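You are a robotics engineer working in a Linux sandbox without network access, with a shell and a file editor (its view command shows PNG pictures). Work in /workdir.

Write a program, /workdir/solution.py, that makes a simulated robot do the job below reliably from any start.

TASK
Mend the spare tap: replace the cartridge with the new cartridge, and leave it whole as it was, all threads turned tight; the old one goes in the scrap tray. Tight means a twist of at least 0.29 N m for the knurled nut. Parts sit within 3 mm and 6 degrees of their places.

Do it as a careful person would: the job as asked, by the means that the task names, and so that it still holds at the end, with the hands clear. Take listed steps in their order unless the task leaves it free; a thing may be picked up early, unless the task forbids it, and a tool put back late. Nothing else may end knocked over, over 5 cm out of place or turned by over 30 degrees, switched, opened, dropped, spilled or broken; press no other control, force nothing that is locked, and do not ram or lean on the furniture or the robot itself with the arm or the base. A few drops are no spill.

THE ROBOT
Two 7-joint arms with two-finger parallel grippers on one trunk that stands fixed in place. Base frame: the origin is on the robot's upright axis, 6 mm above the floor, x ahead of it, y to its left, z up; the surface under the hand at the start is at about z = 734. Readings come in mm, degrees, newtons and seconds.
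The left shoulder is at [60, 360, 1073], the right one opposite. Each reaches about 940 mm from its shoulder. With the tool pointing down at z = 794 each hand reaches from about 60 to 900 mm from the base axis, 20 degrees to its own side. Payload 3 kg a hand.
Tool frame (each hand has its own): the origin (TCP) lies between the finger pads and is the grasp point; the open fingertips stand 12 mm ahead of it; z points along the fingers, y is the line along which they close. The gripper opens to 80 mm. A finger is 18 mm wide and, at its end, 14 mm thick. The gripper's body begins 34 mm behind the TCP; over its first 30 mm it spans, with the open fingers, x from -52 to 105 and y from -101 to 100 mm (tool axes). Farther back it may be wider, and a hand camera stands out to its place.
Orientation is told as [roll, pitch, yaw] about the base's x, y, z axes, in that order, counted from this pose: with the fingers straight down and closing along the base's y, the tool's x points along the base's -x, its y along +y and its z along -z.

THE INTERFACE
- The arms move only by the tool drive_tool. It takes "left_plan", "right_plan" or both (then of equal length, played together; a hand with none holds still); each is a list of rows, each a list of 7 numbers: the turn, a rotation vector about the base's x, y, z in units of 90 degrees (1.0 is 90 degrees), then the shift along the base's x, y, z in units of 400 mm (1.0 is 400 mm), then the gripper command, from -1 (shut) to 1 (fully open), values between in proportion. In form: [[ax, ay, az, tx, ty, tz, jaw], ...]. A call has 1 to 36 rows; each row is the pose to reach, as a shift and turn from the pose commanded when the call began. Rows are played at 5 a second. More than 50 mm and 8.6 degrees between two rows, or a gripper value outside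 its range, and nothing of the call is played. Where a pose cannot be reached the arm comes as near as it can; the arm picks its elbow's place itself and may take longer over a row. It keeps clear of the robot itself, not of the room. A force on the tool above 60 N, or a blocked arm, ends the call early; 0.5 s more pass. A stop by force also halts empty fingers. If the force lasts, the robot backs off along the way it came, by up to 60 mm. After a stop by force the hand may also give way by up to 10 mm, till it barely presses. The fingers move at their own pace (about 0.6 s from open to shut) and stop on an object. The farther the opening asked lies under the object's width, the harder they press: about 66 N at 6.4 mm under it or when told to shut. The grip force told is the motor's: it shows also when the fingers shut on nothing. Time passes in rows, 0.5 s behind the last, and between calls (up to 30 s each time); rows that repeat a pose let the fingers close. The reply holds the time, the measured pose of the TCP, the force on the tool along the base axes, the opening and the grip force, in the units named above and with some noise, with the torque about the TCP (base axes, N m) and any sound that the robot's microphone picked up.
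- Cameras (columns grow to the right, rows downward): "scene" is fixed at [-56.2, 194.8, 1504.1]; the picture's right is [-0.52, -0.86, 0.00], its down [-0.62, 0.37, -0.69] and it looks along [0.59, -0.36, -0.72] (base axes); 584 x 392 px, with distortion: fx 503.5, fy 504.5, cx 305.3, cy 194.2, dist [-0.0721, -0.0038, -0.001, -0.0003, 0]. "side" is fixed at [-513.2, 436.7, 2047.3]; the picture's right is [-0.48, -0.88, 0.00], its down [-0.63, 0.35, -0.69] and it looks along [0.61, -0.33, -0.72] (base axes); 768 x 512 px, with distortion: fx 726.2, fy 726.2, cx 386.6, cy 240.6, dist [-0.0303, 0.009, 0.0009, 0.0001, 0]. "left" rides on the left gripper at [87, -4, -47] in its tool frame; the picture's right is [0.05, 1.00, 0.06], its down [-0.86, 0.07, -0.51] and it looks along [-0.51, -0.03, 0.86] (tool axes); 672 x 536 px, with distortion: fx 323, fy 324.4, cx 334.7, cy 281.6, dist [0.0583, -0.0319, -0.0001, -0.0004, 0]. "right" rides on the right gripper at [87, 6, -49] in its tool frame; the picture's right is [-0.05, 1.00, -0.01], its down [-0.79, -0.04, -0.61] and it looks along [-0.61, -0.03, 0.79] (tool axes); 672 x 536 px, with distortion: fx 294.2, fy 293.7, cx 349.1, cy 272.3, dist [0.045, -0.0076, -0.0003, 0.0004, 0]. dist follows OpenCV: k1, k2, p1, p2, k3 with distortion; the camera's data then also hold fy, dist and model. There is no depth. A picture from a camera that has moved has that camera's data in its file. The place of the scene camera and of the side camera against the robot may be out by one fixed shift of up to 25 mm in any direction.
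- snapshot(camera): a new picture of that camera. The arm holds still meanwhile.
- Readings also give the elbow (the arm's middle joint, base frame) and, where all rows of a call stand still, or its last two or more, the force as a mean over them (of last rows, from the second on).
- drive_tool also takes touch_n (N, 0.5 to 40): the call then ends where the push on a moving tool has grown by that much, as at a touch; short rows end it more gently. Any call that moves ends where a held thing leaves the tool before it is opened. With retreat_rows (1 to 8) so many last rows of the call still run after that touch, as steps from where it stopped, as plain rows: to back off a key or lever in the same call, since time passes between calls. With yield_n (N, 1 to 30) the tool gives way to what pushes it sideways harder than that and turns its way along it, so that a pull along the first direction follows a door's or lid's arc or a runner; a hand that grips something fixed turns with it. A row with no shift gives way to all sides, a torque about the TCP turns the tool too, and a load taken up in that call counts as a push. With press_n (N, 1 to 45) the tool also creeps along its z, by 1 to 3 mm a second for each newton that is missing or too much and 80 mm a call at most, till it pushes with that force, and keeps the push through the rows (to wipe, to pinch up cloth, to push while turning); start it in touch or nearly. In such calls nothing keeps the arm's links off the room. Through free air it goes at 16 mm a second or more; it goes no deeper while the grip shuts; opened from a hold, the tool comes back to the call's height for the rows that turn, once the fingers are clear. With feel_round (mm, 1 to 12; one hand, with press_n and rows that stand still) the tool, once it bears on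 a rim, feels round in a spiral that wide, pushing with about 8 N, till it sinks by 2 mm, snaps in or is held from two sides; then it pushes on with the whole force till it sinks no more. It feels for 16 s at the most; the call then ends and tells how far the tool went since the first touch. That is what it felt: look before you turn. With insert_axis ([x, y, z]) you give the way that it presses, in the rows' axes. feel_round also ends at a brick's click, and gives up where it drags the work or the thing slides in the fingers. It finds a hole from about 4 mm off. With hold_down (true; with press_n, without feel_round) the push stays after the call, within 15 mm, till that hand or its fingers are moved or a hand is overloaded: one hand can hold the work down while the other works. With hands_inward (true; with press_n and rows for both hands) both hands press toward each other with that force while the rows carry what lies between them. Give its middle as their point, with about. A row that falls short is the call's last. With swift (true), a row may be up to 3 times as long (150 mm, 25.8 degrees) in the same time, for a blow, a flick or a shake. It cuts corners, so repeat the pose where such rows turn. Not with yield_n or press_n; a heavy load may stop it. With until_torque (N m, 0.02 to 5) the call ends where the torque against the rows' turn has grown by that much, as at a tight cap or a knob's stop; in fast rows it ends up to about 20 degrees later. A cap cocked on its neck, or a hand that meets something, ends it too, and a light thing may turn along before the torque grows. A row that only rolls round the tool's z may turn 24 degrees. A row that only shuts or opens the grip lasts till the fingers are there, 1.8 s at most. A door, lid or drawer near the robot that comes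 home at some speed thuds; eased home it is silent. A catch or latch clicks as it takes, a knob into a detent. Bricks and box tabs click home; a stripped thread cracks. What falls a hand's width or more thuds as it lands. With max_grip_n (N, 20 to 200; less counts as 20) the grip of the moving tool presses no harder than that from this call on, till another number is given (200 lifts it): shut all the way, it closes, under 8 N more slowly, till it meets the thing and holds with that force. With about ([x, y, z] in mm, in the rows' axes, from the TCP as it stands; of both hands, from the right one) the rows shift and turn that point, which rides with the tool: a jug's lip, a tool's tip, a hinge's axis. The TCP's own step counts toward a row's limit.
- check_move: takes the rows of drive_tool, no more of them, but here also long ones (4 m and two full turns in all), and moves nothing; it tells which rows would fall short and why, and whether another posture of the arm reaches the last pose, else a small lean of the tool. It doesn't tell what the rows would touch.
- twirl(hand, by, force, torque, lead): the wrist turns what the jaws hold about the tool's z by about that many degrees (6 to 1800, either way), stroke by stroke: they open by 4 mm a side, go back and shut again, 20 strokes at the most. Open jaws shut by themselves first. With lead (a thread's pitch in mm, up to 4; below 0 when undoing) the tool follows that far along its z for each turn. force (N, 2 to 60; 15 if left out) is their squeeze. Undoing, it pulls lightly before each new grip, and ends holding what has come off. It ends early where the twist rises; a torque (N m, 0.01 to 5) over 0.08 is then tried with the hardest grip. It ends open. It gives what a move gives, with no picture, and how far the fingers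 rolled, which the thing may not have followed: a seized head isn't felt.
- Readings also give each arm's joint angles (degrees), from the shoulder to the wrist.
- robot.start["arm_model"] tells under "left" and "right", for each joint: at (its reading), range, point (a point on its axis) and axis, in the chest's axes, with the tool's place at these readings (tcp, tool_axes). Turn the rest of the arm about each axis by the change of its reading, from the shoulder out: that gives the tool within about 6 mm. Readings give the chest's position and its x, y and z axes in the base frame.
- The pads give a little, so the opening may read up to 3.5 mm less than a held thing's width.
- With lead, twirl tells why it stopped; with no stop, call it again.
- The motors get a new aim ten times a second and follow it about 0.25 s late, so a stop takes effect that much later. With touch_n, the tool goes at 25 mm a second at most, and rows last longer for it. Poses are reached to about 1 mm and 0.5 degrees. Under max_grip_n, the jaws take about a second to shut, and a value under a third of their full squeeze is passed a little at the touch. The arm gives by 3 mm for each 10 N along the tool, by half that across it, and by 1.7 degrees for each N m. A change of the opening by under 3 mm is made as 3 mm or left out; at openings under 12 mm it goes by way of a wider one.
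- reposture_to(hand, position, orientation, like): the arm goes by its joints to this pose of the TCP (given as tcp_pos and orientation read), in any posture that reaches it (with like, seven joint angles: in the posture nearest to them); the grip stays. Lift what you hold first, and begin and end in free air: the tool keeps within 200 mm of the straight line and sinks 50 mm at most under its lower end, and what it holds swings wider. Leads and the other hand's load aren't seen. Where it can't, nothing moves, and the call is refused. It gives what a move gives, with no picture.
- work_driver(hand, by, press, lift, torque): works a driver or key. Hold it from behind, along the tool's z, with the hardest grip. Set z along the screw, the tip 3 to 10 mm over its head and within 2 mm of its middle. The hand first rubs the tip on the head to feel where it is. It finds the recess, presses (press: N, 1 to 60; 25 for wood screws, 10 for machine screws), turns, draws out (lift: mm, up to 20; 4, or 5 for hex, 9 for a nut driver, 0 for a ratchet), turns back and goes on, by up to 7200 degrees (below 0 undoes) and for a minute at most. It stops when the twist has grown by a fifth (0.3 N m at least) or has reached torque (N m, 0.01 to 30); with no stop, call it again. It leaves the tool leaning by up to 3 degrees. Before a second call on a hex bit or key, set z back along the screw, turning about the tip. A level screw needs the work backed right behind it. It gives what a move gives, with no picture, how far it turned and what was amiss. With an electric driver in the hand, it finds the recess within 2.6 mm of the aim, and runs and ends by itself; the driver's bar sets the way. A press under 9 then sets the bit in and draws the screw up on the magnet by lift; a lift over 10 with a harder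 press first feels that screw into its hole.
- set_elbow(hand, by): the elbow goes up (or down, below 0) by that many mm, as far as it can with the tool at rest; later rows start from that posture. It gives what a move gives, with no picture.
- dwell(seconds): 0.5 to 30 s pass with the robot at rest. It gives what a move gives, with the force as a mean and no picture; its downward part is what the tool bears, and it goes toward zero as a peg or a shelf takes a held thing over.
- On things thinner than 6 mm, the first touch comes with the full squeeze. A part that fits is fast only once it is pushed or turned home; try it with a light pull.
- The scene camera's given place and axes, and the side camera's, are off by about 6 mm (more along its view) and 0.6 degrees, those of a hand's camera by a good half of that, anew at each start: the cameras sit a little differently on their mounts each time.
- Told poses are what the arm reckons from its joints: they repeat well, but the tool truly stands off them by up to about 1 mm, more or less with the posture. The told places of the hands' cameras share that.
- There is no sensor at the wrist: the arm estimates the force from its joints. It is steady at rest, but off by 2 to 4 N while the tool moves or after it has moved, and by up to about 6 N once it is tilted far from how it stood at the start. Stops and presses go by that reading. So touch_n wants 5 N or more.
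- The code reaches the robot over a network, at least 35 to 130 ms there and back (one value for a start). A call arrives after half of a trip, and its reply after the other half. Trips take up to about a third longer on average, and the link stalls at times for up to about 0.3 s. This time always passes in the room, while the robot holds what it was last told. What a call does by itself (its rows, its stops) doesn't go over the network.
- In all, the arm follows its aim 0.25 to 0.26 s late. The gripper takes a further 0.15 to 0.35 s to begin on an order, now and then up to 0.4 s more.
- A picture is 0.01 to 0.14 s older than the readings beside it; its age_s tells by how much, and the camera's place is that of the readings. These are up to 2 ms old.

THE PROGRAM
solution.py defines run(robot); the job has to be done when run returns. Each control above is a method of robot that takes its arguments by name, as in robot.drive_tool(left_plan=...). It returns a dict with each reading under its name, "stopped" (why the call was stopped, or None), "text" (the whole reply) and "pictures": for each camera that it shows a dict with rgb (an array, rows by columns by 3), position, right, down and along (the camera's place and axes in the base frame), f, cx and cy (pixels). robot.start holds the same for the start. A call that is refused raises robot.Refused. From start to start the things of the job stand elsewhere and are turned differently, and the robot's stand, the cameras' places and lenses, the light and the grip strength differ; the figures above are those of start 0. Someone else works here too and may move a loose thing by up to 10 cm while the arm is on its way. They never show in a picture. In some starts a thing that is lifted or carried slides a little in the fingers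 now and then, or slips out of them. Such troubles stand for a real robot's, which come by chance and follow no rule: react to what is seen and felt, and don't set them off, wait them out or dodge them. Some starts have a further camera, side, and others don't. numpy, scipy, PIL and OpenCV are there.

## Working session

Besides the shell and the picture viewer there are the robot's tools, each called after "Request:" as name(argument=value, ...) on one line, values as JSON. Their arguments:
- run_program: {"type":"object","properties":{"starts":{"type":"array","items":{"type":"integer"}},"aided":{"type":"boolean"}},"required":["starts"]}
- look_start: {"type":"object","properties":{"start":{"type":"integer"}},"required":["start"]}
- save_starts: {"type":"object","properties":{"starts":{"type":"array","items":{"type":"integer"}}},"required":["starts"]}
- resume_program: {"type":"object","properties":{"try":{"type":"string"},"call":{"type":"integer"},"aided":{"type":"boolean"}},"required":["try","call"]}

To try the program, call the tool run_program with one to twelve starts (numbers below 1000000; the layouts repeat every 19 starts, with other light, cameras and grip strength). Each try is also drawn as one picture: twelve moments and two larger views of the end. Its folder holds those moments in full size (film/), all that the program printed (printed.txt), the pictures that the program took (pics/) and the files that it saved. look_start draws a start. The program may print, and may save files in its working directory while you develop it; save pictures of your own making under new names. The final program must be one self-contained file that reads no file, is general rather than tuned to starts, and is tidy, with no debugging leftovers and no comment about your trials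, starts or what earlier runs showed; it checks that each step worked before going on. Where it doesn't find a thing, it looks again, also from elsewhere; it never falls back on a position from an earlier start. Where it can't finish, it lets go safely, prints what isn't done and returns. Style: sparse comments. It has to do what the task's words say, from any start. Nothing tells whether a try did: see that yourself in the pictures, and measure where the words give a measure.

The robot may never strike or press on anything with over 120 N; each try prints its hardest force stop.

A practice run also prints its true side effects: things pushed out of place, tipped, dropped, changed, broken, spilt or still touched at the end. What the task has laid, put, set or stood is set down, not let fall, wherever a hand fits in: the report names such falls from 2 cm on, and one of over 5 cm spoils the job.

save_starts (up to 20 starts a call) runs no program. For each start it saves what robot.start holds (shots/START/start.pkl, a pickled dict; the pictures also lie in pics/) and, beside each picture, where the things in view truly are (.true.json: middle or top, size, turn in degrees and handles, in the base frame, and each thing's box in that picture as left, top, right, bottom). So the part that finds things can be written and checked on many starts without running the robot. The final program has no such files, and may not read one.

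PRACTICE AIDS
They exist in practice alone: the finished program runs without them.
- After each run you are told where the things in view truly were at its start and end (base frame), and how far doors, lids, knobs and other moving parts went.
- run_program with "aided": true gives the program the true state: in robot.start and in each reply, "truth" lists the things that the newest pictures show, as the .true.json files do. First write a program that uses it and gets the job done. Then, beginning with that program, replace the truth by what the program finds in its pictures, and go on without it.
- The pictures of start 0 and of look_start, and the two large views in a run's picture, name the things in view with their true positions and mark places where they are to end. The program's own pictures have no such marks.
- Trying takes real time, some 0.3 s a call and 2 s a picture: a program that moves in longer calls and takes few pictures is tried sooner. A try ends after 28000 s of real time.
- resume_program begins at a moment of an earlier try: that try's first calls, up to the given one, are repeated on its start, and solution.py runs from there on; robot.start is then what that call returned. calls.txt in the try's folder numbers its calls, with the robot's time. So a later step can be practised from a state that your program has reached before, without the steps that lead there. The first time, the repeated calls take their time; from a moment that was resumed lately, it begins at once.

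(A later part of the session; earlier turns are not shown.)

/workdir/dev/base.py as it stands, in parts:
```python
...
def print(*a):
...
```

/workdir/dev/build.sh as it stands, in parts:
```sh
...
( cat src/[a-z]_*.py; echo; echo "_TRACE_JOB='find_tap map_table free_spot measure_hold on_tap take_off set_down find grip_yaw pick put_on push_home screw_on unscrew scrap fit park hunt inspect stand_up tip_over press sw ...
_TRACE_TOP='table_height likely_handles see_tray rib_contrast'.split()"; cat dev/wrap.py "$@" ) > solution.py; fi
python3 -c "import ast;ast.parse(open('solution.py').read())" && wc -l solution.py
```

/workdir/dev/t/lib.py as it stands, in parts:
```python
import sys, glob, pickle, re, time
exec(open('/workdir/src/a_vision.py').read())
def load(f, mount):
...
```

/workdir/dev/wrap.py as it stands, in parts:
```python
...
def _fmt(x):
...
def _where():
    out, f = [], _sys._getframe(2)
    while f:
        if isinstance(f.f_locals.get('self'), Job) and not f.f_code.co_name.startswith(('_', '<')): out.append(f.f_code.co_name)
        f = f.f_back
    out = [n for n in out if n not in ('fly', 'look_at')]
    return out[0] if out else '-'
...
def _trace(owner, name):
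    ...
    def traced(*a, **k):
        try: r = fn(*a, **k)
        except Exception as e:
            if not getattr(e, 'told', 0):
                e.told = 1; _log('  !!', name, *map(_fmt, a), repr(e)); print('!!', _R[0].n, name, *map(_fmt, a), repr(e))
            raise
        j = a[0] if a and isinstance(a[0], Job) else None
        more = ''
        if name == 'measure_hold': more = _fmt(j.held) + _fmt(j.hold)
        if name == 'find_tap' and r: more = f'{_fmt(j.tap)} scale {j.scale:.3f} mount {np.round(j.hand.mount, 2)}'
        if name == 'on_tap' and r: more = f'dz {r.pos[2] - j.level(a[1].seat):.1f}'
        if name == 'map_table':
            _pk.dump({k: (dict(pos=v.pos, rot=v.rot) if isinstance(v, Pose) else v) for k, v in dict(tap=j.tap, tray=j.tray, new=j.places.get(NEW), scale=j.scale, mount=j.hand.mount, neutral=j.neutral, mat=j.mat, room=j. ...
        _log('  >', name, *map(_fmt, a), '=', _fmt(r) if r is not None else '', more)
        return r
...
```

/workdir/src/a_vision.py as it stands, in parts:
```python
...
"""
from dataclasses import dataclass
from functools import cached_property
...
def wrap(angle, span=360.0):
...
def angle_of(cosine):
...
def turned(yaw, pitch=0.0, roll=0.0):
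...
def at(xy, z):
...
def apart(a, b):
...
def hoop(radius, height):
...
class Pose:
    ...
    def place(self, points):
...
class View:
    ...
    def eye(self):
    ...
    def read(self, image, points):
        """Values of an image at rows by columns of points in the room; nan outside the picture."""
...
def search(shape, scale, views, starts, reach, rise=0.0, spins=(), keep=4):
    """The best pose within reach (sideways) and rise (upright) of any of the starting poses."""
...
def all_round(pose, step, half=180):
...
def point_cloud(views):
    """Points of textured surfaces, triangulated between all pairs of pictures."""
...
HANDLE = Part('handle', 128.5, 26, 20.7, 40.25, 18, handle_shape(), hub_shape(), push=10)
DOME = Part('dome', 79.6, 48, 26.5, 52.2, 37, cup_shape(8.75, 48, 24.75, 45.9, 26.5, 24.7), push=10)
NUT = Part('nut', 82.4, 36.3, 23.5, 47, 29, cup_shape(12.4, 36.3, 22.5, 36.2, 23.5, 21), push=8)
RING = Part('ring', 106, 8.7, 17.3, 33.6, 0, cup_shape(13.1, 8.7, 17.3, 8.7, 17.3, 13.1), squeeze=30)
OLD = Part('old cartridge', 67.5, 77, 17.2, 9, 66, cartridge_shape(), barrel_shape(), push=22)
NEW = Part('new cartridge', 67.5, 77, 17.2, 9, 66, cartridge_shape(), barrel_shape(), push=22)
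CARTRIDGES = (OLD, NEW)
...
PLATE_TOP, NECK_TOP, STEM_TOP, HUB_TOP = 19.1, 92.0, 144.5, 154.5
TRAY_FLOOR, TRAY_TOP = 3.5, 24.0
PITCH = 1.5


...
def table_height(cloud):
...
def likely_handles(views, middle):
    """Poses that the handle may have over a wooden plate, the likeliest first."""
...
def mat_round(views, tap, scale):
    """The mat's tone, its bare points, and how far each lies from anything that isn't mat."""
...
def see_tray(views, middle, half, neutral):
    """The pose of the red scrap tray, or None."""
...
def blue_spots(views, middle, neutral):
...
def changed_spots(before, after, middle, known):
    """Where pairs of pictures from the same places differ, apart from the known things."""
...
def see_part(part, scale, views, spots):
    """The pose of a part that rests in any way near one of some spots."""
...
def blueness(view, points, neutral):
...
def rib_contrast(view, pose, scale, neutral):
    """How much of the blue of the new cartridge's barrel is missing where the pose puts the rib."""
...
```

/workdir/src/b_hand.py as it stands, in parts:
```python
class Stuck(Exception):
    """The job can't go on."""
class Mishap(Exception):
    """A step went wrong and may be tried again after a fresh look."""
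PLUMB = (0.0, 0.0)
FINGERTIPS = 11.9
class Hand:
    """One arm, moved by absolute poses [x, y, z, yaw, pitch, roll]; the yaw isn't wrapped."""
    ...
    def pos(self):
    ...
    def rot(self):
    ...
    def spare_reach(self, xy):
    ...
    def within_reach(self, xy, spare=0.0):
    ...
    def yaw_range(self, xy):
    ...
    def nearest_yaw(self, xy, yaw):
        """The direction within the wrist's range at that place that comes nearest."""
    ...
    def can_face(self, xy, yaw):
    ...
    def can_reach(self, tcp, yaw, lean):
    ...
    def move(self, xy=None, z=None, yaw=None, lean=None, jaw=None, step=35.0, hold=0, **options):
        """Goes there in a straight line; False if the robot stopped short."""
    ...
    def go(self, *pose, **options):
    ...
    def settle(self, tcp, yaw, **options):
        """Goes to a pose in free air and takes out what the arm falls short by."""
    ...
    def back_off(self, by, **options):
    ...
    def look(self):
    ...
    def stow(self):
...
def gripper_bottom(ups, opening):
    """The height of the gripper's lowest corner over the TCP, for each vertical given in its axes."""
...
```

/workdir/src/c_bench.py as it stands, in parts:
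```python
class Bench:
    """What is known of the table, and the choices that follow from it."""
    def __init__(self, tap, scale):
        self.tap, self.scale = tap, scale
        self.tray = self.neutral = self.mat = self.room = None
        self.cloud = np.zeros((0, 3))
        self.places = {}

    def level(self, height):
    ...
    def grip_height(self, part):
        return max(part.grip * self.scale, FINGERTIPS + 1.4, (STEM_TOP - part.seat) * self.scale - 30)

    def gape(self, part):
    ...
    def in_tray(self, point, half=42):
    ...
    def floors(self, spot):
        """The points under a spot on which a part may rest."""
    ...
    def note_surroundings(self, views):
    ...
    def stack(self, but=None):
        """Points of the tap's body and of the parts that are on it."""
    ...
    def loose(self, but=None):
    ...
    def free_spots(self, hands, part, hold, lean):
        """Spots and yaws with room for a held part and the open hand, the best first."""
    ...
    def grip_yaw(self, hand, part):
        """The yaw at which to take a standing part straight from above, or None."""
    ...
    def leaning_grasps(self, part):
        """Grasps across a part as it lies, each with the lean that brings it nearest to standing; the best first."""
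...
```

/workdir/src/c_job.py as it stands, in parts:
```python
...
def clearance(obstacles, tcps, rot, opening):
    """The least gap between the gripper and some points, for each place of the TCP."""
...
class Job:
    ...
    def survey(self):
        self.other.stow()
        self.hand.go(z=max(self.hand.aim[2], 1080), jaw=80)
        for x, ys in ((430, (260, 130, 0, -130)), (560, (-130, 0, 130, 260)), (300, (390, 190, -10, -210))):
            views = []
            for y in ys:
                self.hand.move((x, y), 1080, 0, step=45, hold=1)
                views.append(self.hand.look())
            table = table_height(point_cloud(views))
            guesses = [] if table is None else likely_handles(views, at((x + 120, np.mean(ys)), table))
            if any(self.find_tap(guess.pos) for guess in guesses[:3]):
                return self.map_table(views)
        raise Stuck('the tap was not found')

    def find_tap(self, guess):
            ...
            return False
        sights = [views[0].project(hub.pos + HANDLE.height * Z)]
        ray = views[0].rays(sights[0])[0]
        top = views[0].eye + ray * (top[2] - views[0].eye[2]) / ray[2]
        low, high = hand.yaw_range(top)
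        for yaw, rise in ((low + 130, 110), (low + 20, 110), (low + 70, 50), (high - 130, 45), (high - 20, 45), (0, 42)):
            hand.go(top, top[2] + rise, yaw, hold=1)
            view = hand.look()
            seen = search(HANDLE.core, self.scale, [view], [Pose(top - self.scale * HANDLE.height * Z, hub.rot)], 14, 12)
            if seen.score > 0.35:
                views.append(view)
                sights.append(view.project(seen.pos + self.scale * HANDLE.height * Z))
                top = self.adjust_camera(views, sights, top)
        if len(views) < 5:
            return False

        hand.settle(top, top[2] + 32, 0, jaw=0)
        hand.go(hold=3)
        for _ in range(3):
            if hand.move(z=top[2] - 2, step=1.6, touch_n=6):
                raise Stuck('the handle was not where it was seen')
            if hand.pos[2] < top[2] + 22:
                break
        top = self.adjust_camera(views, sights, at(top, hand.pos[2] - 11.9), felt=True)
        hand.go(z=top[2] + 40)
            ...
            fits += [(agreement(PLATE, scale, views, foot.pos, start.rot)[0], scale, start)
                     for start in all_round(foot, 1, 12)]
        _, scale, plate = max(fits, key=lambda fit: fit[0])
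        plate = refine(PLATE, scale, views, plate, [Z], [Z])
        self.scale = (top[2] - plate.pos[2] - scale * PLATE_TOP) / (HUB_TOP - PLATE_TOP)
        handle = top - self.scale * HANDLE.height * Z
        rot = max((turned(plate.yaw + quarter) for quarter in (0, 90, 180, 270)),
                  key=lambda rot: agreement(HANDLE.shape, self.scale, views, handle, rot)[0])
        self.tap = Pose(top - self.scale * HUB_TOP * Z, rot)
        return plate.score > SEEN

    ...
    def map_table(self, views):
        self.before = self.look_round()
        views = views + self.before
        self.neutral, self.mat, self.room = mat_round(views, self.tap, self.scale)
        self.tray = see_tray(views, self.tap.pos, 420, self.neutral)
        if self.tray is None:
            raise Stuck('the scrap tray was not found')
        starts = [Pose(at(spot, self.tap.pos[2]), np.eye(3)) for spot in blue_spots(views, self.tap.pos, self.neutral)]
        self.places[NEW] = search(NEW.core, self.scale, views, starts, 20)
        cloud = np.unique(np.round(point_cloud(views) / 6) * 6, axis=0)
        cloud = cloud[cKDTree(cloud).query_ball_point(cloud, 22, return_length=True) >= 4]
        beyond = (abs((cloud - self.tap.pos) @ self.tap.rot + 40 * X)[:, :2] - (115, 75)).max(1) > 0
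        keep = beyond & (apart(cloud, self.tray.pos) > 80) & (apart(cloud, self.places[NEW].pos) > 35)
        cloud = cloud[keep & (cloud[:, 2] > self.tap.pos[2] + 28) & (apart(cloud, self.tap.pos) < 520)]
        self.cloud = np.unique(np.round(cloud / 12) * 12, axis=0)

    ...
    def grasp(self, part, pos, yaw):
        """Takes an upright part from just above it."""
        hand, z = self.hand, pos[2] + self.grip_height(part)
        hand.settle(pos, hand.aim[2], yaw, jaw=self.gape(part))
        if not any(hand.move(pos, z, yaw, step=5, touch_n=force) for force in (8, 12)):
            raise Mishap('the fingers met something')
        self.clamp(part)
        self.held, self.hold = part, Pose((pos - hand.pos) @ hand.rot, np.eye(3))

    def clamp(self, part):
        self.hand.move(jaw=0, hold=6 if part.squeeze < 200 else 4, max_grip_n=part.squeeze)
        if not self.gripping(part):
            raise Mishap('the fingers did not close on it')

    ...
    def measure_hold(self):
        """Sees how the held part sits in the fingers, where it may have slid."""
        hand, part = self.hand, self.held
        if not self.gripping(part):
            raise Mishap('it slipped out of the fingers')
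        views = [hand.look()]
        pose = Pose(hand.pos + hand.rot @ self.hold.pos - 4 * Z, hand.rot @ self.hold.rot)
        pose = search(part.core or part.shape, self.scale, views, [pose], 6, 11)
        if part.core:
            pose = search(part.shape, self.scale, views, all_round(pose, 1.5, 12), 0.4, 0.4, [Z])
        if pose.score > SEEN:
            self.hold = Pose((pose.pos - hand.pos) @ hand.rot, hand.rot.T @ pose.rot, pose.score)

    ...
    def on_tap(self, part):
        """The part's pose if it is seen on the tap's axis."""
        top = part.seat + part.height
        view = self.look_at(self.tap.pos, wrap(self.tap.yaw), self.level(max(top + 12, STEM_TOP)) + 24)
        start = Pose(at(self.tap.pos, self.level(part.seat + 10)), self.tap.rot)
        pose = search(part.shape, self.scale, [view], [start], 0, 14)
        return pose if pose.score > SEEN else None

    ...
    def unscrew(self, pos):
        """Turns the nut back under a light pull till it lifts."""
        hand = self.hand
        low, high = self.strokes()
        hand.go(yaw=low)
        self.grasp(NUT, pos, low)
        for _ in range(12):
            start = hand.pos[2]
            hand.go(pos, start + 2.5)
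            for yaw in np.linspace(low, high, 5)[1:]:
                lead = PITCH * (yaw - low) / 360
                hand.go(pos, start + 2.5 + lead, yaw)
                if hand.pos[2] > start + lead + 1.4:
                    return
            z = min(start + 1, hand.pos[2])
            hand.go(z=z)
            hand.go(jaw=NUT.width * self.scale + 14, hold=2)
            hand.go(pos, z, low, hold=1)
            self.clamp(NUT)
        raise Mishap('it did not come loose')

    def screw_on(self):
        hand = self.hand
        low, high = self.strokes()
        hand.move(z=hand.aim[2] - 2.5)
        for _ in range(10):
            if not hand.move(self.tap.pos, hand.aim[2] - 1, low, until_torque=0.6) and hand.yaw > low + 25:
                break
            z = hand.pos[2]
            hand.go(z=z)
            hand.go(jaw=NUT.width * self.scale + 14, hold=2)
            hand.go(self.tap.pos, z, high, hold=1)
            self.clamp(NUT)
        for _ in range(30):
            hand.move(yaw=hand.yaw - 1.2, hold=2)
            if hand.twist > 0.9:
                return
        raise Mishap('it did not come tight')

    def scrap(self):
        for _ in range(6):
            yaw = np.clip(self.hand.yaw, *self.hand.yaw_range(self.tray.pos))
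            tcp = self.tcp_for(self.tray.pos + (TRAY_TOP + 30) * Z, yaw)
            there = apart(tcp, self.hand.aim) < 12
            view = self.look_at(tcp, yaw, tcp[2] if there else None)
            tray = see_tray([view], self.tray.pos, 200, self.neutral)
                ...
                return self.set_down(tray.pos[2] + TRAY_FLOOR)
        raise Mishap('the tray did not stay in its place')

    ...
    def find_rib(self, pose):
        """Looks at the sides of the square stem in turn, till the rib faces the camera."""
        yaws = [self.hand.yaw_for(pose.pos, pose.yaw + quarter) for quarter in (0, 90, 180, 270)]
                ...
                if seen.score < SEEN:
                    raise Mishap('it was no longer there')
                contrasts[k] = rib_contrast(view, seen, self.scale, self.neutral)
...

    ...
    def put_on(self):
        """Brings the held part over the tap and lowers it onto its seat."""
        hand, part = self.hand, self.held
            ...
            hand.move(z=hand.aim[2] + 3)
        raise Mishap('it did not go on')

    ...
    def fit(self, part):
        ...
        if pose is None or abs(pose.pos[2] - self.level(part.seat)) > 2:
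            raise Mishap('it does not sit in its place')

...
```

```bash
cd /workdir && mkdir -p dev/old && mv src/c_job.py dev/old/c_job_v1.py && cat > src/d_job.py <<'EOF'


SEEN, SURE = 0.22, 0.33


class Job:
    def __init__(self, robot):
        self.fitter, self.helper = Hand(robot, 'left'), Hand(robot, 'right')
        self.hand = self.fitter
        self.bench = self.before = None
        self.held = self.hold = None
        self.seats = {}

    # Getting about

    def use(self, hand):
        if hand is not self.hand:
            self.hand.stow()
            self.hand = hand

    def safe_height(self, path):
        rots = [turned(*pose[3:]) for pose in path]
        lows = [gripper_bottom(rot[2], 80)[0] for rot in rots] + [self.base(rot)[2] for rot in rots if self.held]
        least = self.bench.stack(self.held)[:, 2].max() + 14 - min(lows)
        if not self.held:
            least = max(least, self.bench.level(HUB_TOP) + 35)
        obstacles = self.bench.obstacles(self.held)
        for height in least + np.arange(0, 180, 15):
            if all(clearance(obstacles, at(pose, height), rot, 80)[0] > 8 for pose, rot in zip(path, rots)):
                break
        return height

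    def fly(self, xy, yaw, z=None, lean=PLUMB, jaw=None):
        """Rises clear of everything, crosses over and then takes the given height."""
        hand, step = self.hand, 22 if self.held else 40
        goal = np.r_[at(xy, hand.aim[2]), yaw, lean]
        height = self.safe_height(np.linspace(hand.aim, goal, 12))
        z = height if z is None else z
        if abs(goal - hand.aim).max() > 8:
            if hand.aim[2] < height - 1:
                hand.go(z=height, step=25)
            if z < height - 1:
                hand.go(xy, height, yaw, lean, jaw, step)
        hand.go(xy, z, yaw, lean, jaw, step, hold=1)

    # Looking

    def look_at(self, xy, yaw=None, z=None):
        hand = self.hand
        xy = hand.within_reach(xy, 15)
        self.fly(xy, hand.nearest_yaw(xy, hand.yaw if yaw is None else yaw), z)
        return hand.look()

    def look_round(self, xy, count, z=None):
        low, high = self.hand.yaw_range(xy)
        yaws = np.linspace(low + 25, high - 25, count)
        order = 1 if abs(yaws[0] - self.hand.yaw) < abs(yaws[-1] - self.hand.yaw) else -1
        return [self.look_at(xy, yaw, z) for yaw in yaws[::order]][::order]

    def overview(self):
        self.use(self.fitter)
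        self.hand.go(z=self.bench.level(0) + 300, jaw=80)
        return self.look_round(self.bench.tap.pos, 4, self.bench.level(0) + 300)

    def sweeps(self):
        """Rows of pictures from high over the table."""
        for x, ys in ((430, (260, 130, 0, -130)), (560, (-130, 0, 130, 260)), (300, (390, 190, -10, -210))):
            self.hand.move(z=max(self.hand.aim[2], 1080), jaw=80)
            views = []
            for y in ys:
                self.hand.move((x, y), 1080, 0, step=45, hold=1)
                views.append(self.hand.look())
            yield views

    def survey(self):
        self.helper.stow()
        for views in self.sweeps():
            table = table_height(point_cloud(views))
            ahead = np.mean([view.eye for view in views], 0) + 200 * X
            guesses = [] if table is None else likely_handles(views, at(ahead, table))
            if any(self.find_tap(guess.pos) for guess in guesses[:3]):
                return self.map_table(views)
        raise Stuck('the tap was not found')

#FIND_TAP#
    def map_table(self, views):
        bench = self.bench
        self.before = self.overview()
        views = views + self.before
        bench.neutral, bench.mat, bench.room = mat_round(views, bench.tap, bench.scale)
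        self.find_tray(chain([views], self.sweeps()))
        starts = [Pose(at(spot, bench.level(0)), np.eye(3)) for spot in blue_spots(views, bench.tap.pos, bench.neutral)]
        bench.places[NEW] = search(NEW.core, bench.scale, views, starts + [bench.tap], 20)
        bench.note_surroundings(views)

    def find_tray(self, looks):
        for views in looks:
            tray = see_tray(views, self.bench.tap.pos, 450, self.bench.neutral)
            if tray:
                self.bench.tray = tray
                return
        raise Mishap('the scrap tray was not found')

    def tray_looks(self):
        yield [self.hand.look()]
        yield self.look_round(self.bench.tray.pos, 3)
        yield self.look_round(self.bench.tap.pos, 4, self.bench.level(0) + 300)

    def on_tap(self, part):
        """The part's pose if it is seen on the tap's axis."""
        self.use(self.fitter)
        bench, start = self.bench, self.bench.seat(part)
        start.pos[2] += 10
        for turn in (0, -50, 40):
            z = bench.level(max(part.seat + part.height + 12, STEM_TOP)) + 24
            view = self.look_at(start.pos, start.yaw + turn, z)
            pose = search(part.core if part in CARTRIDGES and turn else part.shape, bench.scale, [view], [start], 0, 14)
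            if pose.score > SEEN:
                return pose
        return None

    def find(self, part):
        """Looks for a part where it was left, and then all over the table."""
        self.use(self.fitter)
        bench = self.bench
        last = bench.places.get(part)
        pose = self.find_standing(part, last) if last and last.tilt < 25 else None
        if last and (pose is None or pose.score < SURE):
            pose = self.inspect(part, last.place(bench.scale * part.middle))
        if pose is None or pose.score < SURE:
            pose = max([self.hunt(part)] + [pose] * bool(pose), key=lambda seen: seen.score)
        if pose.score < SEEN:
            raise Mishap('it was not found')
        bench.places[part] = pose
        return pose

    def find_standing(self, part, last):
        scale, views = self.bench.scale, [self.look_at(last.pos, last.yaw)]
        floor = min(self.bench.floors(last.pos), key=lambda point: abs(point[2] - last.pos[2]))
        starts = all_round(Pose(floor, turned(last.yaw)), 30, 75 * (part is HANDLE))
        pose = search(part.core or part.shape, scale, views, starts, 18, spins=[Z] * (part is HANDLE))
        if part.core:
            whole = search(part.shape, scale, views, all_round(pose, 3), 0.5, spins=[Z], keep=8)
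            return Pose(whole.pos, whole.rot, max(pose.score, whole.score))
        return pose

    def inspect(self, part, spot):
        bench, views = self.bench, self.look_round(spot, 3)
        pose = see_part(part, bench.scale, views, bench.floors(spot))
        barrel = pose.place(bench.scale * (part.middle + hoop(8, -8)))
        blue = max(blueness(view, barrel, bench.neutral) for view in views) > 0.25
        if part in CARTRIDGES and blue != (part is NEW):
            pose.score = 0.0
        return pose

    def suspects(self, part):
        bench, views = self.bench, self.overview()
        if part is NEW:
            for some in chain([views], self.sweeps()):
                yield from blue_spots(some, bench.tap.pos, bench.neutral)[:2]
        else:
            known = [bench.stack(part), bench.seat(HANDLE).place(bench.scale * HANDLE.bulk), *bench.loose(part)]
            yield from changed_spots(self.before, views, bench.tap.pos + part.middle, known)

    def hunt(self, part):
        best = Pose(self.bench.tap.pos, np.eye(3))
        for spot in self.suspects(part):
            best = max(best, self.inspect(part, spot), key=lambda pose: pose.score)
            if best.score > SURE:
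                break
        return best

    def find_rib(self):
        """Looks at the sides of the square stem in turn, till the rib faces the camera."""
        bench, pose = self.bench, self.bench.places[NEW]
        yaws = pose.yaw + np.array([0, 90, 180, 270])
        contrasts = np.array([0.0 if self.hand.can_face(pose.pos, yaw) else 0.3 for yaw in yaws])
        for k in np.flatnonzero(contrasts == 0):
            if contrasts.max() < 0.55:
                view = self.look_at(pose.pos, yaws[k])
                seen = search(NEW.core, bench.scale, [view], [Pose(pose.pos, turned(yaws[k]))], 6)
                if seen.score < SEEN:
                    raise Mishap('it was no longer there')
                contrasts[k] = rib_contrast(view, seen, bench.scale, bench.neutral)
        bench.places[NEW] = Pose(pose.pos, turned(yaws[contrasts.argmax()]))

    # Holding

    def base(self, rot):
        return self.bench.base(self.held, self.hold, rot)

    @property
    def foot(self):
        return self.hand.pos + self.base(self.hand.rot)

    @property
    def load(self):
        return Pose(self.hand.pos + self.hand.rot @ self.hold.pos, self.hand.rot @ self.hold.rot)

    @load.setter
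    def load(self, pose):
        self.hold = Pose((pose.pos - self.hand.pos) @ self.hand.rot, self.hand.rot.T @ pose.rot, pose.score)

    def gripping(self, part):
        return -3.5 < self.hand.opening - part.width * self.bench.scale < 4

    def clamp(self, part):
        self.hand.move(jaw=0, hold=6 if part.squeeze < 200 else 4, max_grip_n=part.squeeze)
        if not self.gripping(part):
            self.hand.move(hold=5)
        if not self.gripping(part):
            raise Mishap('the fingers did not close on it')

    def grasp(self, part, pose, tcp, yaw):
        """Comes down along the fingers and takes the part."""
        hand = self.hand
        back = turned(yaw, *hand.lean)[:, 2]
        hand.settle(tcp + back * ((hand.aim[:3] - tcp) @ back), yaw, jaw=self.bench.gape(part))
        if not any(hand.move(tcp, tcp[2], yaw, step=5, touch_n=force) or np.linalg.norm(hand.pos - tcp) < 2.5
                   for force in (8, 12)):
            raise Mishap('the fingers met something')
        self.clamp(part)
        self.held, self.load = part, pose
        self.bench.places.pop(part, None)

    def measure_hold(self):
        """Sees how the held part sits in the fingers, where it may have slid."""
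        part, scale = self.held, self.bench.scale
        if not self.gripping(part):
            raise Mishap('it slipped out of the fingers')
        views = [self.hand.look()]
        pose = search(part.core or part.shape, scale, views, [Pose(self.load.pos - 4 * Z, self.load.rot)], 6, 11)
        if part.core:
            pose = search(part.shape, scale, views, all_round(pose, 1.5, 12), 0.4, 0.4, [Z])
        if pose.score > SEEN:
            self.load = pose

    def release(self):
        part, self.held = self.held, None
        self.hand.move(jaw=self.bench.gape(part), hold=4)
        self.hand.back_off(45, step=12, hold=1)

    def set_down(self, floor):
        """Lowers the held part till it rests, and lets go."""
        hand = self.hand
        hand.move(z=floor + 20 - self.base(hand.rot)[2], step=10, hold=1)
        self.measure_hold()
        for force in (6, 8, 10):
            touched = not hand.move(z=floor - 10 - self.base(hand.rot)[2], step=2.5, touch_n=force)
            if self.foot[2] < floor + 3:
                break
        if not touched or self.foot[2] > floor + 12:
            self.bench.room[apart(self.bench.mat, self.foot) < 40] = 0
            raise Mishap('it did not come to rest')
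        self.bench.places[self.held] = self.load
        self.release()

    def park(self, lean=PLUMB):
        """Puts the held part down: the old cartridge in the tray, the others on the mat."""
        hand, bench = self.hand, self.bench
        hands = [hand] + [self.helper] * (self.held is OLD) + [self.fitter]
        for _ in range(4):
            for spot, yaw in bench.free_spots(hands, self.held, self.hold, lean):
                tcp = spot - self.base(turned(yaw, *lean))
                if hand.can_reach(tcp, yaw, lean):
                    break
            else:
                raise Mishap('there is no room to put it down')
            self.fly(tcp, yaw, tcp[2] + 50, lean)
            tray = bench.tray
            if bench.in_tray(spot) and lean == PLUMB:
                self.find_tray(self.tray_looks())
            if apart(tray.pos, bench.tray.pos) < 8 and abs(hand.yaw - yaw) < 1:
                return self.set_down(spot[2])
        raise Mishap('the tray did not stay in its place')

    def shift(self, part):
        """Takes a part as it lies and puts it down in a better place, standing if the table leaves room for that."""
        bench, hands = self.bench, [self.fitter, self.helper]
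        if part is OLD and self.fitter.spare_reach(bench.tray.pos) <= -12:
            hands.reverse()
        grasps = bench.leaning_grasps(part)
        for hand in hands:
            tried = []
            for _, grip, lean in grasps:
                yaw, *slant = Rotation.from_matrix(grip.rot).as_euler('ZYX', degrees=True)
                if (not hand.can_face(grip.pos, yaw) or hand.spare_reach(grip.place(200 * Z)) < 0
                        or any(abs(grip.rot - rot).max() < 0.15 for rot in tried)):
                    continue
                tried.append(grip.rot)
                yaw, start = hand.nearest_yaw(grip.pos, yaw), grip.place(55 * Z)
                self.use(hand)
                if hand.can_reach(grip.pos, yaw, slant) and hand.can_reach(start, yaw, slant):
                    self.fly(start, yaw, start[2], tuple(slant), bench.gape(part))
                    self.grasp(part, bench.places[part], grip.pos, yaw)
                    hand.back_off(30, step=8)
                    return self.park(lean)
        raise Mishap('neither hand can get at it')

    def pick(self, part):
        bench = self.bench
        for _ in range(6):
            if self.find(part).tilt <= 6 and part is NEW:
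                self.find_rib()
            yaw = bench.grip_yaw(self.hand, part)
            if yaw is not None:
                break
            self.shift(part)
        else:
            raise Mishap('it could not be stood up')
        pose, up = bench.places[part], bench.grip_height(part) * Z
        self.fly(pose.pos, yaw, (pose.pos + up)[2] + 45, jaw=bench.gape(part))
        pose = search(part.shape, bench.scale, [self.hand.look()], [pose], 10, spins=[Z] * bool(part.core))
        if pose.score < SEEN:
            raise Mishap('it was no longer there')
        turn = wrap(pose.yaw - yaw) * bool(part.core)
        turn = 90 * round(turn / 90) if part is NEW else turn
        self.grasp(part, Pose(pose.pos, turned(yaw + turn)), pose.pos + up, yaw)
        self.hand.back_off(30, step=10)

    # Working on the tap

    def strokes(self):
        middle = np.mean(self.hand.yaw_range(self.bench.tap.pos))
        return middle - 120, middle + 120

    def regrip(self, z, yaw):
        self.hand.go(z=z)
        self.hand.go(jaw=NUT.width * self.bench.scale + 14, hold=3)
        self.hand.go(self.bench.tap.pos, z, yaw, hold=1)
        self.clamp(NUT)

    def unscrew(self):
        """Turns the nut back under a light pull till it lifts."""
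        hand, axis = self.hand, self.bench.tap.pos
        low, high = self.strokes()
        for _ in range(12):
            start = hand.pos[2]
            hand.go(axis, start + 2.5)
            for yaw in np.linspace(low, high, 5)[1:]:
                lead = PITCH * (yaw - low) / 360
                hand.go(axis, start + 2.5 + lead, yaw)
                if hand.pos[2] > start + lead + 1.4:
                    hand.move(z=start + lead + 7, step=1.5, hold=1)
                    if hand.pos[2] > start + lead + 5:
                        return
            self.regrip(min(start + 1, hand.pos[2]), low)
        raise Mishap('it did not come loose')

    def take_off(self, part, pose):
        hand, bench = self.hand, self.bench
        yaw = self.strokes()[0] if part is NUT else wrap(pose.yaw)
        self.grasp(part, pose, pose.pos + bench.grip_height(part) * Z, yaw)
        if part is NUT:
            self.unscrew()
        hand.go(z=hand.aim[2] + 28, step=2.5)
        hand.go(z=max(hand.aim[2], self.safe_height([hand.aim])), step=15, hold=1)
        self.measure_hold()

    def put_on(self):
        """Brings the held part over the tap and lowers it onto its seat."""
        hand, bench, part = self.hand, self.bench, self.held
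        entry, seat = at(bench.tap.pos, bench.level(NECK_TOP if part is NEW else STEM_TOP)), bench.level(part.seat)

        def over(gap):
            yaw = self.strokes()[1] if part is NUT else hand.nearest_yaw(entry, bench.tap.yaw - self.hold.yaw)
            return entry + gap * Z - turned(yaw) @ self.hold.pos, yaw

        tcp, yaw = over(14)
        self.fly(tcp, yaw, tcp[2])
        self.measure_hold()
        tcp, yaw = over(6)
        hand.settle(tcp, yaw)
        nudges = ((0, 0, 0), (1, 0, 2.5), (-1, 0, -2.5), (0, 1, 0), (0, -1, 0), (2, 0, -2.5), (-2, 0, 2.5),
                  (0, 0, 5), (0, 0, -5))
        for ahead, aside, turn in nudges:
            hand.move(tcp + turned(yaw) @ (ahead, aside, 0), yaw=yaw + turn * bool(part.core))
            hand.move(z=seat - self.hold.pos[2] - 9, step=3, touch_n=part.push)
            slack = {NUT: 7.0, RING: 2.5}.get(part, 5.0)
            if self.foot[2] > seat + slack or not self.gripping(part):
                self.measure_hold()
            if self.foot[2] < seat + slack:
                return
            hand.move(z=hand.aim[2] + 3)
        raise Mishap('it did not go on')

    def screw_on(self):
        """Runs the nut down, then turns it against its seat till the twist is well over what is asked."""
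        hand = self.hand
        low, high = self.strokes()
        hand.move(z=hand.aim[2] - 2.5)
        for _ in range(9):
            if not hand.move(self.bench.tap.pos, hand.aim[2] - 1, low, until_torque=0.5):
                most = 0.0
                while hand.yaw > low - 10 and hand.move(yaw=hand.yaw - 1.2, hold=2):
                    most = max(most, hand.twist)
                    if most > 2.7 * TIGHT or (most > 1.7 * TIGHT and hand.twist < most - 0.05):
                        return most
            self.regrip(hand.pos[2], high)
        raise Mishap('it did not come tight')

    def press(self, part):
        """Pushes a loosely set part home with the fingertips."""
        hand, seat = self.hand, self.bench.seat(part)
        top = seat.pos[2] + part.height * self.bench.scale + FINGERTIPS
        hand.settle(at(seat.pos, hand.aim[2]), hand.yaw, jaw=20 if part is DOME else 0)
        hand.go(hold=4)
        hand.go(z=top + 10, step=8, hold=1)
        rest = hand.push
        for depth in range(3, 36, 3):
            if not hand.move(z=top - depth, step=2, hold=1) or 'snap' in hand.sounds or hand.push - rest > 47:
                break
        hand.move(z=top + 25, step=5)
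        hand.go(jaw=self.bench.gape(part))

    def sits_home(self, part):
        pose = self.on_tap(part)
        if pose is None:
            return False
        slack = 0.9 if part in (DOME, HANDLE) and 'snap' not in self.hand.sounds else 1.8
        return pose.pos[2] - self.seats[OLD if part is NEW else part] < slack

    # The steps

    def remove(self, part):
        if part not in self.bench.places:
            pose = self.on_tap(part)
            if pose is None:
                self.find(part)
            else:
                self.seats.setdefault(part, pose.pos[2])
                self.take_off(part, pose)
                self.park()

    def scrap(self, part):
        for _ in range(5):
            pose = self.find(part)
            self.find_tray(self.tray_looks())
            if self.bench.in_tray(pose.place(part.middle), 36):
                return
            self.shift(part)
        raise Mishap('it is not in the tray')

    def fit(self, part):
        self.remove(part)
        self.pick(part)
        self.hand.sounds = ''
        self.put_on()
        if part is NUT:
            print(f'The nut is tightened with {self.screw_on():.2f} N m.')
        self.release()
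        if (part in (DOME, HANDLE) and 'snap' not in self.hand.sounds) or (part is NEW and not self.sits_home(part)):
            self.press(part)
        if not self.sits_home(part):
            raise Mishap('it does not sit in its place')

    def recover(self):
        """Empties the hand and draws it back."""
        hand, part = self.hand, self.held
        if not (part and self.gripping(part)):
            self.held = None
            hand.move(jaw=max(hand.jaw, hand.opening + 15), hold=3)
            hand.back_off(40, step=10)
        elif apart(self.foot, self.bench.tap.pos) < 12 and self.foot[2] < self.bench.stack(part)[:, 2].max() - 4:
            self.release()
        else:
            self.park(hand.lean)

    def persist(self, words, step, *args):
        for attempt in range(6):
            try:
                if attempt:
                    self.recover()
                return step(*args)
            except Mishap as mishap:
                print(f'Trying to {words}: {mishap}.')
        raise Stuck(f'could not {words}')

    def steps(self):
        return [('find the tap, the tray and the new cartridge', self.survey),
                *((f'take off the {part.name}', self.remove, part) for part in (HANDLE, DOME, NUT, RING, OLD)),
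                ('put the old cartridge in the scrap tray', self.scrap, OLD),
                *((f'fit the {part.name}', self.fit, part) for part in (NEW, RING, NUT, DOME, HANDLE)),
                ('see that the old cartridge is still in the tray', self.scrap, OLD)]


def run(robot):
    job = Job(robot)
    steps = job.steps()
    try:
        while steps:
            job.persist(*steps[0])
            del steps[0]
        print('The tap is mended.')
    except (Stuck, robot.Refused) as trouble:
        print(f'Stopped: {trouble}. Not done: {"; ".join(step[0] for step in steps)}.')
        with suppress(Mishap, robot.Refused):
            job.recover()
    with suppress(Mishap, robot.Refused):
        job.hand.stow()
EOF
python3 - <<'EOF'
old=open('/workdir/dev/old/c_job_v1.py').read()
def grab(name):
    i=old.index('    def '+name+'('); j=old.index('\n    def ',i+5); return old[i:j]
find_tap=grab('find_tap').replace('self.scale, [view], [Pose(top - self.scale * HANDLE.height * Z','1, [view], [Pose(top - HANDLE.height * Z').replace('seen.pos + self.scale * HANDLE.height','seen.pos + HANDLE.height').replace('hand.settle(top, top[2] + 32, 0, jaw=0)','hand.settle(top + 32 * Z, 0, jaw=0)').replace('11.9','FINGERTIPS').replace('self.tap = Pose(top - self.scale * HUB_TOP * Z, rot)','self.bench = Bench(Pose(top - scale * HUB_TOP * Z, rot), scale)').replace('self.scale','scale')
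p='/workdir/src/d_job.py'; s=open(p).read()
open(p,'w').write(s.replace('#FIND_TAP#',find_tap + '\n' + grab('adjust_camera')))
p='/workdir/src/a_vision.py'; s=open(p).read()
s=s.replace("from dataclasses","from contextlib import suppress\nfrom dataclasses").replace("PITCH = 1.5\n","PITCH, TIGHT = 1.5, 0.29\n")
open(p,'w').write(s)
p='/workdir/dev/wrap.py'; s=open(p).read()
s=s.replace("if name == 'find_tap' and r: more = f'{_fmt(j.tap)} scale {j.scale:.3f}","b = j and j.bench\n        if name == 'find_tap' and r: more = f'{_fmt(b.tap)} scale {b.scale:.3f}").replace("j.level","b.level")
s=s.replace("dict(tap=j.tap, tray=j.tray, new=j.places.get(NEW), scale=j.scale, mount=j.hand.mount, neutral=j.neutral, mat=j.mat, room=j.room, cloud=j.cloud)","dict(tap=b.tap, tray=b.tray, new=b.places.get(NEW), scale=b.scale, mount=j.hand.mount, neutral=b.neutral, mat=b.mat, room=b.room, cloud=b.cloud)")
s=s.replace("('fly', 'look_at')","('fly', 'look_at', 'look_round')").replace("[-900:]","[-500:]")
open(p,'w').write(s)
p='/workdir/dev/build.sh'; s=open(p).read()
import re
s=re.sub(r"_TRACE_JOB='[^']*'","_TRACE_JOB='find_tap map_table measure_hold on_tap take_off set_down find_standing find pick put_on screw_on scrap fit park hunt inspect shift press recover remove'",s)
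s=s.replace("rib_contrast'","rib_contrast changed_spots'")
open(p,'w').write(s)
EOF
dev/build.sh
```

```text
1408 solution.py
```

```bash
cd /workdir && cat > dev/t/lib2.py <<'EOF'
import sys, glob, pickle, re, time
exec(''.join(open(f).read() for f in sorted(glob.glob('/workdir/src/[a-z]_*.py'))))
_s = open('/workdir/dev/t/lib.py').read(); exec(_s[_s.index('def load'):])
def bench_of(run):
    d = pickle.load(open(run + '/state.pk', 'rb'))
    b = Bench(Pose(**d['tap']), d['scale']); b.tray = Pose(**d['tray']); b.places[NEW] = Pose(**d['new'])
    b.neutral, b.mat, b.room, b.cloud, b.mount = d['neutral'], d['mat'], d['room'], d['cloud'], d['mount']
    return b
class FakeRobot:
    start = {f'{s}_{k}': v for s in ('left', 'right') for k, v in dict(tcp_pos=[500, 0, 900], orientation=[0, 0, 0], opening=80).items()}
PARTS = dict(handle=HANDLE, dome=DOME, nut=NUT, ring=RING, old=OLD, new=NEW)
EOF
cat > dev/t/plan.py <<'EOF'
exec(open('/workdir/dev/t/lib2.py').read())
b = bench_of(sys.argv[1]); L = Hand(FakeRobot, 'left')
for part in (HANDLE, DOME, NUT, RING, OLD):
    for stance in part.stances:
        rot = turned(40, *stance); pos = b.tap.pos + (60, -130, -b.scale * (part.bulk @ rot[2]).min())
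        b.places[part] = pose = Pose(pos, rot); t = time.time()
        g = b.leaning_grasps(part); del b.places[part]
        if not g: print(part.name, stance, 'NONE'); continue
        w, grip, lean = g[0]
        hold = Pose((pose.pos - grip.pos) @ grip.rot, grip.rot.T @ pose.rot); t1 = time.time()
        sp = b.free_spots([L], part, hold, lean)
        print(part.name, stance, len(g), 'w %.0f' % w, 'pick', np.round(Rotation.from_matrix(grip.rot).as_euler('ZYX', degrees=True)), 'tcp', np.round((grip.pos - pos) @ rot), 'lean', np.array(lean), 'tilt %.0f' % angle_of((turned(0, *lean) @ hold.rot)[2, 2]), 'spot', len(sp), sp and (np.round(sp[0][0] - b.tap.pos), round(sp[0][1])), 't %.1f %.1f' % (t1 - t, time.time() - t1))
    hold = Pose(-b.grip_height(part) * Z, np.eye(3))
    spot, yaw = b.free_spots([L], part, hold, PLUMB)[0]
    b.places[part] = Pose(spot, turned(yaw)); print('   park', np.round(spot - b.tap.pos), round(yaw), b.grip_yaw(L, part))
print(b.grip_yaw(L, NEW))
EOF
python3 dev/t/plan.py runs/013_start11
```

```text
handle (0, 0) 103 w 390 pick [25.  0.  0.] tcp [ 0.  0. 17.] lean [0. 0.] tilt 0 spot 17 (array([96.,  6.,  0.]), -161) t 0.6 4.5
handle (-24, 0) 145 w 383 pick [ 40. -24.  -0.] tcp [ 0. -0. 17.] lean [0. 0.] tilt 0 spot 17 (array([96.,  6.,  0.]), -161) t 0.4 4.8
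handle (3.6, 180) 15 w 13 pick [143. -26.   4.] tcp [ 1.  3. -2.] lean [60.  0.] tilt 95 spot 17 (array([ -75., -156.,    0.]), -16) t 0.3 4.6
handle (-8.7, 90) 29 w 49 pick [-50.   0.  -6.] tcp [ 0. -0.  5.] lean [ 0. -4.] tilt 90 spot 17 (array([ -48., -147.,    0.]), -176) t 0.2 4.5
handle (-8.7, -90) 36 w 49 pick [130.   0.   6.] tcp [-0. -0.  5.] lean [0. 4.] tilt 90 spot 17 (array([ -30., -156.,    0.]), -176) t 0.2 4.7
   park [96.  6.  0.] -161 -161.39478144772391
dome (0, 0) 319 w 390 pick [-80.   0.   0.] tcp [ 0.  0. 20.] lean [0. 0.] tilt 0 spot 17 (array([ -21., -147.,    0.]), -2) t 0.7 4.0
dome (90, 0) 57 w 284 pick [40. 40. -0.] tcp [-3.  0. 23.] lean [-32.   0.] tilt 18 spot 17 (array([ -39., -138.,    0.]), -2) t 0.3 4.1
dome (0, 180) 193 w 60 pick [-110.   65.    0.] tcp [-0. -0.  5.] lean [-24.   0.] tilt 91 spot 17 (array([-120., -138.,    0.]), -2) t 0.6 4.0
   park [ -39. -138.    0.] -2 -1.8947814477239149
nut (0, 0) 231 w 390 pick [-50.   0.   0.] tcp [ 0.  0. 28.] lean [0. 0.] tilt 0 spot 17 (array([  60., -102.,    0.]), -205) t 0.7 4.3
nut (90, 0) 45 w 274 pick [40. 45.  0.] tcp [-3.  0. 19.] lean [-28.   0.] tilt 17 spot 17 (array([  60., -102.,    0.]), -205) t 0.2 4.4
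nut (0, 180) 95 w 44 pick [-50.  55.   0.] tcp [-0. -0.  5.] lean [-28.   0.] tilt 97 spot 17 (array([  69., -156.,    0.]), -176) t 0.5 4.4
   park [  60. -102.    0.] -205 -204.89478144772391
ring (0, 0) NONE
ring (90, 0) NONE
   park [-147.  114.    0.] 13 12.605218552276085
old cartridge (0, 0) 410 w 390 pick [-125.    0.    0.] tcp [ 0.  0. 64.] lean [0. 0.] tilt 0 spot 17 (array([105., 170.,   4.]), -2) t 0.4 0.2
old cartridge (90, 0) 29 w 292 pick [40. 25.  0.] tcp [-4. -0. 66.] lean [-52.   0.] tilt 13 spot 10 (array([105., 170.,   4.]), -74) t 0.1 0.2
   park [105. 170.   4.] -2 -1.8947814477239149
-2.842170943040401e-14
```

```bash
cd /workdir && cat > dev/x.py <<'EOF'
def _run(robot):
    h = Hand(robot, 'left'); o = Hand(robot, 'right')
    h.go((480, 150), 1100, 0)
    o.go((480, -130), 1100, 90, (-58, 0))
    o.go(z=1175, hold=2)
    for yaw, jaw in ((0, 80), (-90, 80), (-90, 30), (-180, 30)):
        h.go(yaw=yaw, jaw=jaw, hold=5); o.look()
    h.go(yaw=90 - 360 + 180, lean=(-80, 0), jaw=60, hold=3); o.look()
    h.go(yaw=60, lean=(0, 0), jaw=60, hold=3); o.look()
EOF
dev/build.sh dev/x.py
```

```text
1417 solution.py
```

Request:
run_program(starts=[11], aided=true)

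```text
start 11: the program ran to its end; ended at 34 s after 17 calls; force stops 0; side effects: none; picture: runs/017_start11/film.png
truly, at the start (base frame, mm): new cartridge middle [436.0, 76.0, 768.0], turned -134.0 degrees; cover dome middle [499.0, -34.0, 831.0], turned -86.0 degrees; mixer handle middle [467.0, -37.0, 871.0], turned -86.0 degrees; scrap top [605.0, 136.0, 735.0], turned -166.0 degrees; pink soap bottle middle [644.0, -373.0, 780.0], turned -116.0 degrees; green soap bottle middle [728.0, -398.0, 780.0], turned -30.0 degrees; palm brush middle [497.0, -382.0, 768.0], turned -64.0 degrees; pink pump head middle [581.0, -430.0, 742.0], turned -85.0 degrees; cream gift box right lid wing middle [493.0, 306.0, 732.0], turned to 0.0 degrees (shut 90.0, open 0.0); cream gift box lid middle [568.0, 377.0, 732.0], turned to -0.0 degrees (shut 90.0, open 0.0); cream gift box tuck flap middle [622.0, 318.0, 732.0], turned to -0.0 degrees (shut 90.0, open 0.0); cream gift box right back ear middle [426.0, 362.0, 732.0], turned to 0.0 degrees (shut 90.0, open 0.0); cream gift box back wall middle [511.0, 438.0, 732.0], turned to -0.0 degrees (shut 90.0, open 0.0); scrap tray middle [605.0, 136.0, 743.0], turned -166.0 degrees; cream gift box left lid wing middle [644.0, 446.0, 732.0], turned to 0.0 degrees (shut 90.0, open 0.0); cream gift box right outer wall middle [363.0, 418.0, 732.0], turned to -0.0 degrees (shut 90.0, open 0.0)
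truly, at the end (base frame, mm): new cartridge middle [436.0, 76.0, 768.0], turned -134.0 degrees; cover dome middle [499.0, -34.0, 831.0], turned -86.0 degrees; mixer handle middle [467.0, -37.0, 871.0], turned -86.0 degrees; scrap top [605.0, 136.0, 735.0], turned -166.0 degrees; scrap tray middle [605.0, 136.0, 743.0], turned -166.0 degrees; cream gift box right lid wing middle [493.0, 306.0, 732.0], turned to 0.0 degrees (shut 90.0, open 0.0); cream gift box right back ear middle [426.0, 362.0, 732.0], turned to 0.0 degrees (shut 90.0, open 0.0); cream gift box tuck flap middle [622.0, 318.0, 732.0], turned to -0.0 degrees (shut 90.0, open 0.0); cream gift box lid middle [568.0, 377.0, 732.0], turned to -0.0 degrees (shut 90.0, open 0.0)
truly, parts that move: cream gift box right lid wing turns from 90 (shut) to 0 (open) degrees: 0 at the start, 0 to 0 on the way, 0 at the end; cream gift box lid turns from 90 (shut) to 0 (open) degrees: -0 at the start, -0 to -0 on the way, -0 at the end; cream gift box tuck flap turns from 90 (shut) to 0 (open) degrees: -0 at the start, -0 to -0 on the way, -0 at the end; cream gift box right back ear turns from 90 (shut) to 0 (open) degrees: 0 at the start, 0 to 0 on the way, 0 at the end; cream gift box back wall turns from 90 (shut) to 0 (open) degrees: -0 at the start, -0 to -0 on the way, -0 at the end; cream gift box left lid wing turns from 90 (shut) to 0 (open) degrees: 0 at the start, 0 to 0 on the way, 0 at the end; cream gift box right outer wall turns from 90 (shut) to 0 (open) degrees: -0 at the start, -0 to -0 on the way, -0 at the end
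calls 17 t 34.2 cpu 0
```

```bash
cd /workdir && python3 dev/mont.py my/m.png 3 1 110,0,590,400 $(ls runs/017_start11/*.pkl)
```

```text
(no output)
```

View /workdir/my/m.png

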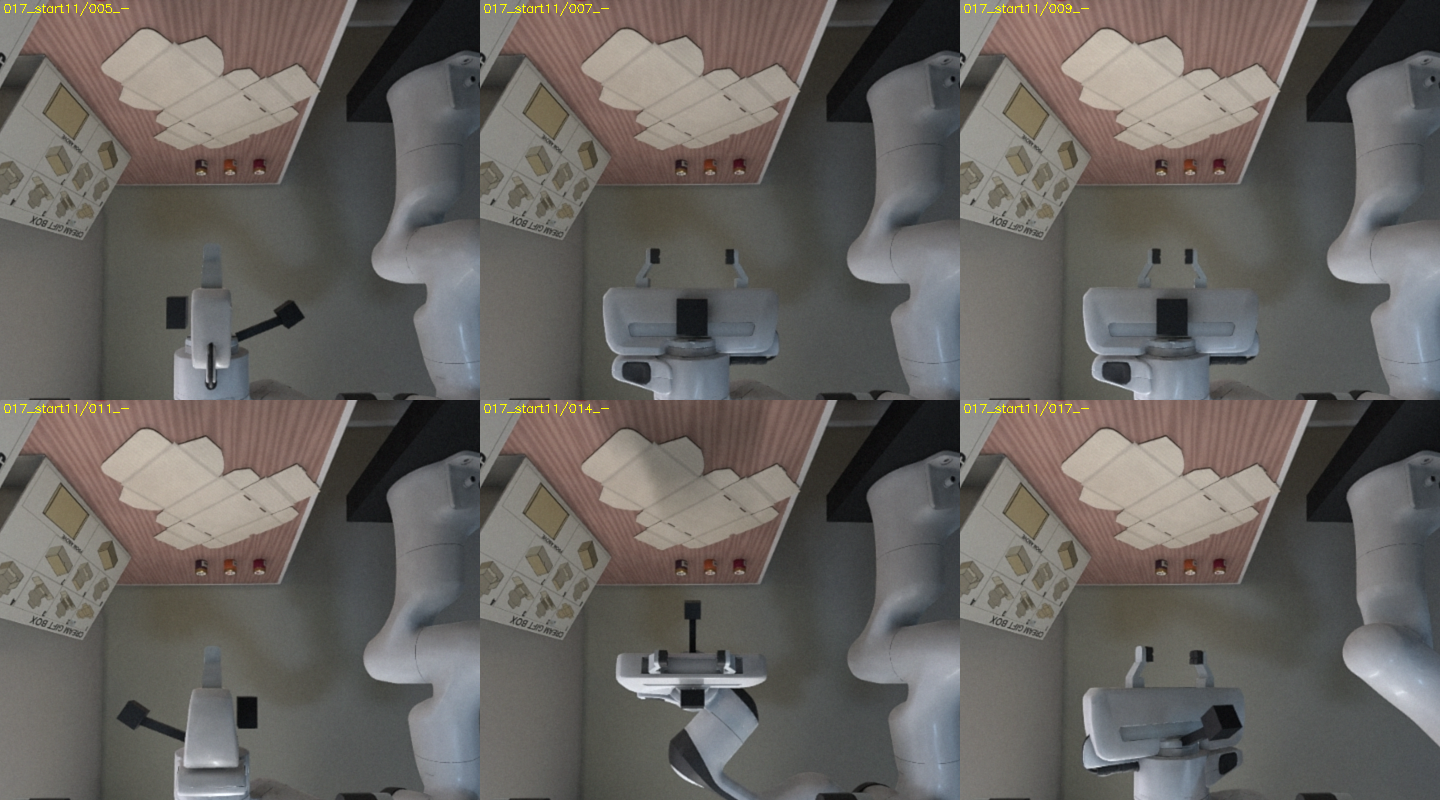

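```bash
cd /workdir && cat > /tmp/g.py <<'EOF'
exec(open('/workdir/dev/t/lib2.py').read())
ims=[]
for f,ax,off in (('005_-',X,0*Y),('009_-',X,0*Y)):
    v=load(f'runs/017_start11/{f}.pkl',np.zeros(6))
    us=np.arange(-130,130,0.4); zs=np.arange(190,-30,-0.4)
    P=np.array([480,150,1100.])+us[None,:,None]*ax+zs[:,None,None]*Z
    im=np.nan_to_num(v.read(v.smooth,P))[...,::-1]; im=np.clip(im*1.8,0,255).astype(np.uint8).copy()
    for u in range(-120,121,20):
        x=int((u+130)/.4); im[::3,x]=(0,255,0); cv2.putText(im,str(u),(x-12,545),0,.35,(0,255,255))
    for z in range(-20,190,20):
        y=int((190-z)/.4); im[y,::3]=(0,255,0); cv2.putText(im,str(z),(0,y),0,.35,(0,255,255))
    ims.append(im)
cv2.imwrite('my/m.png',np.hstack(ims))
EOF
python3 /tmp/g.py
```

```text
(no output)
```

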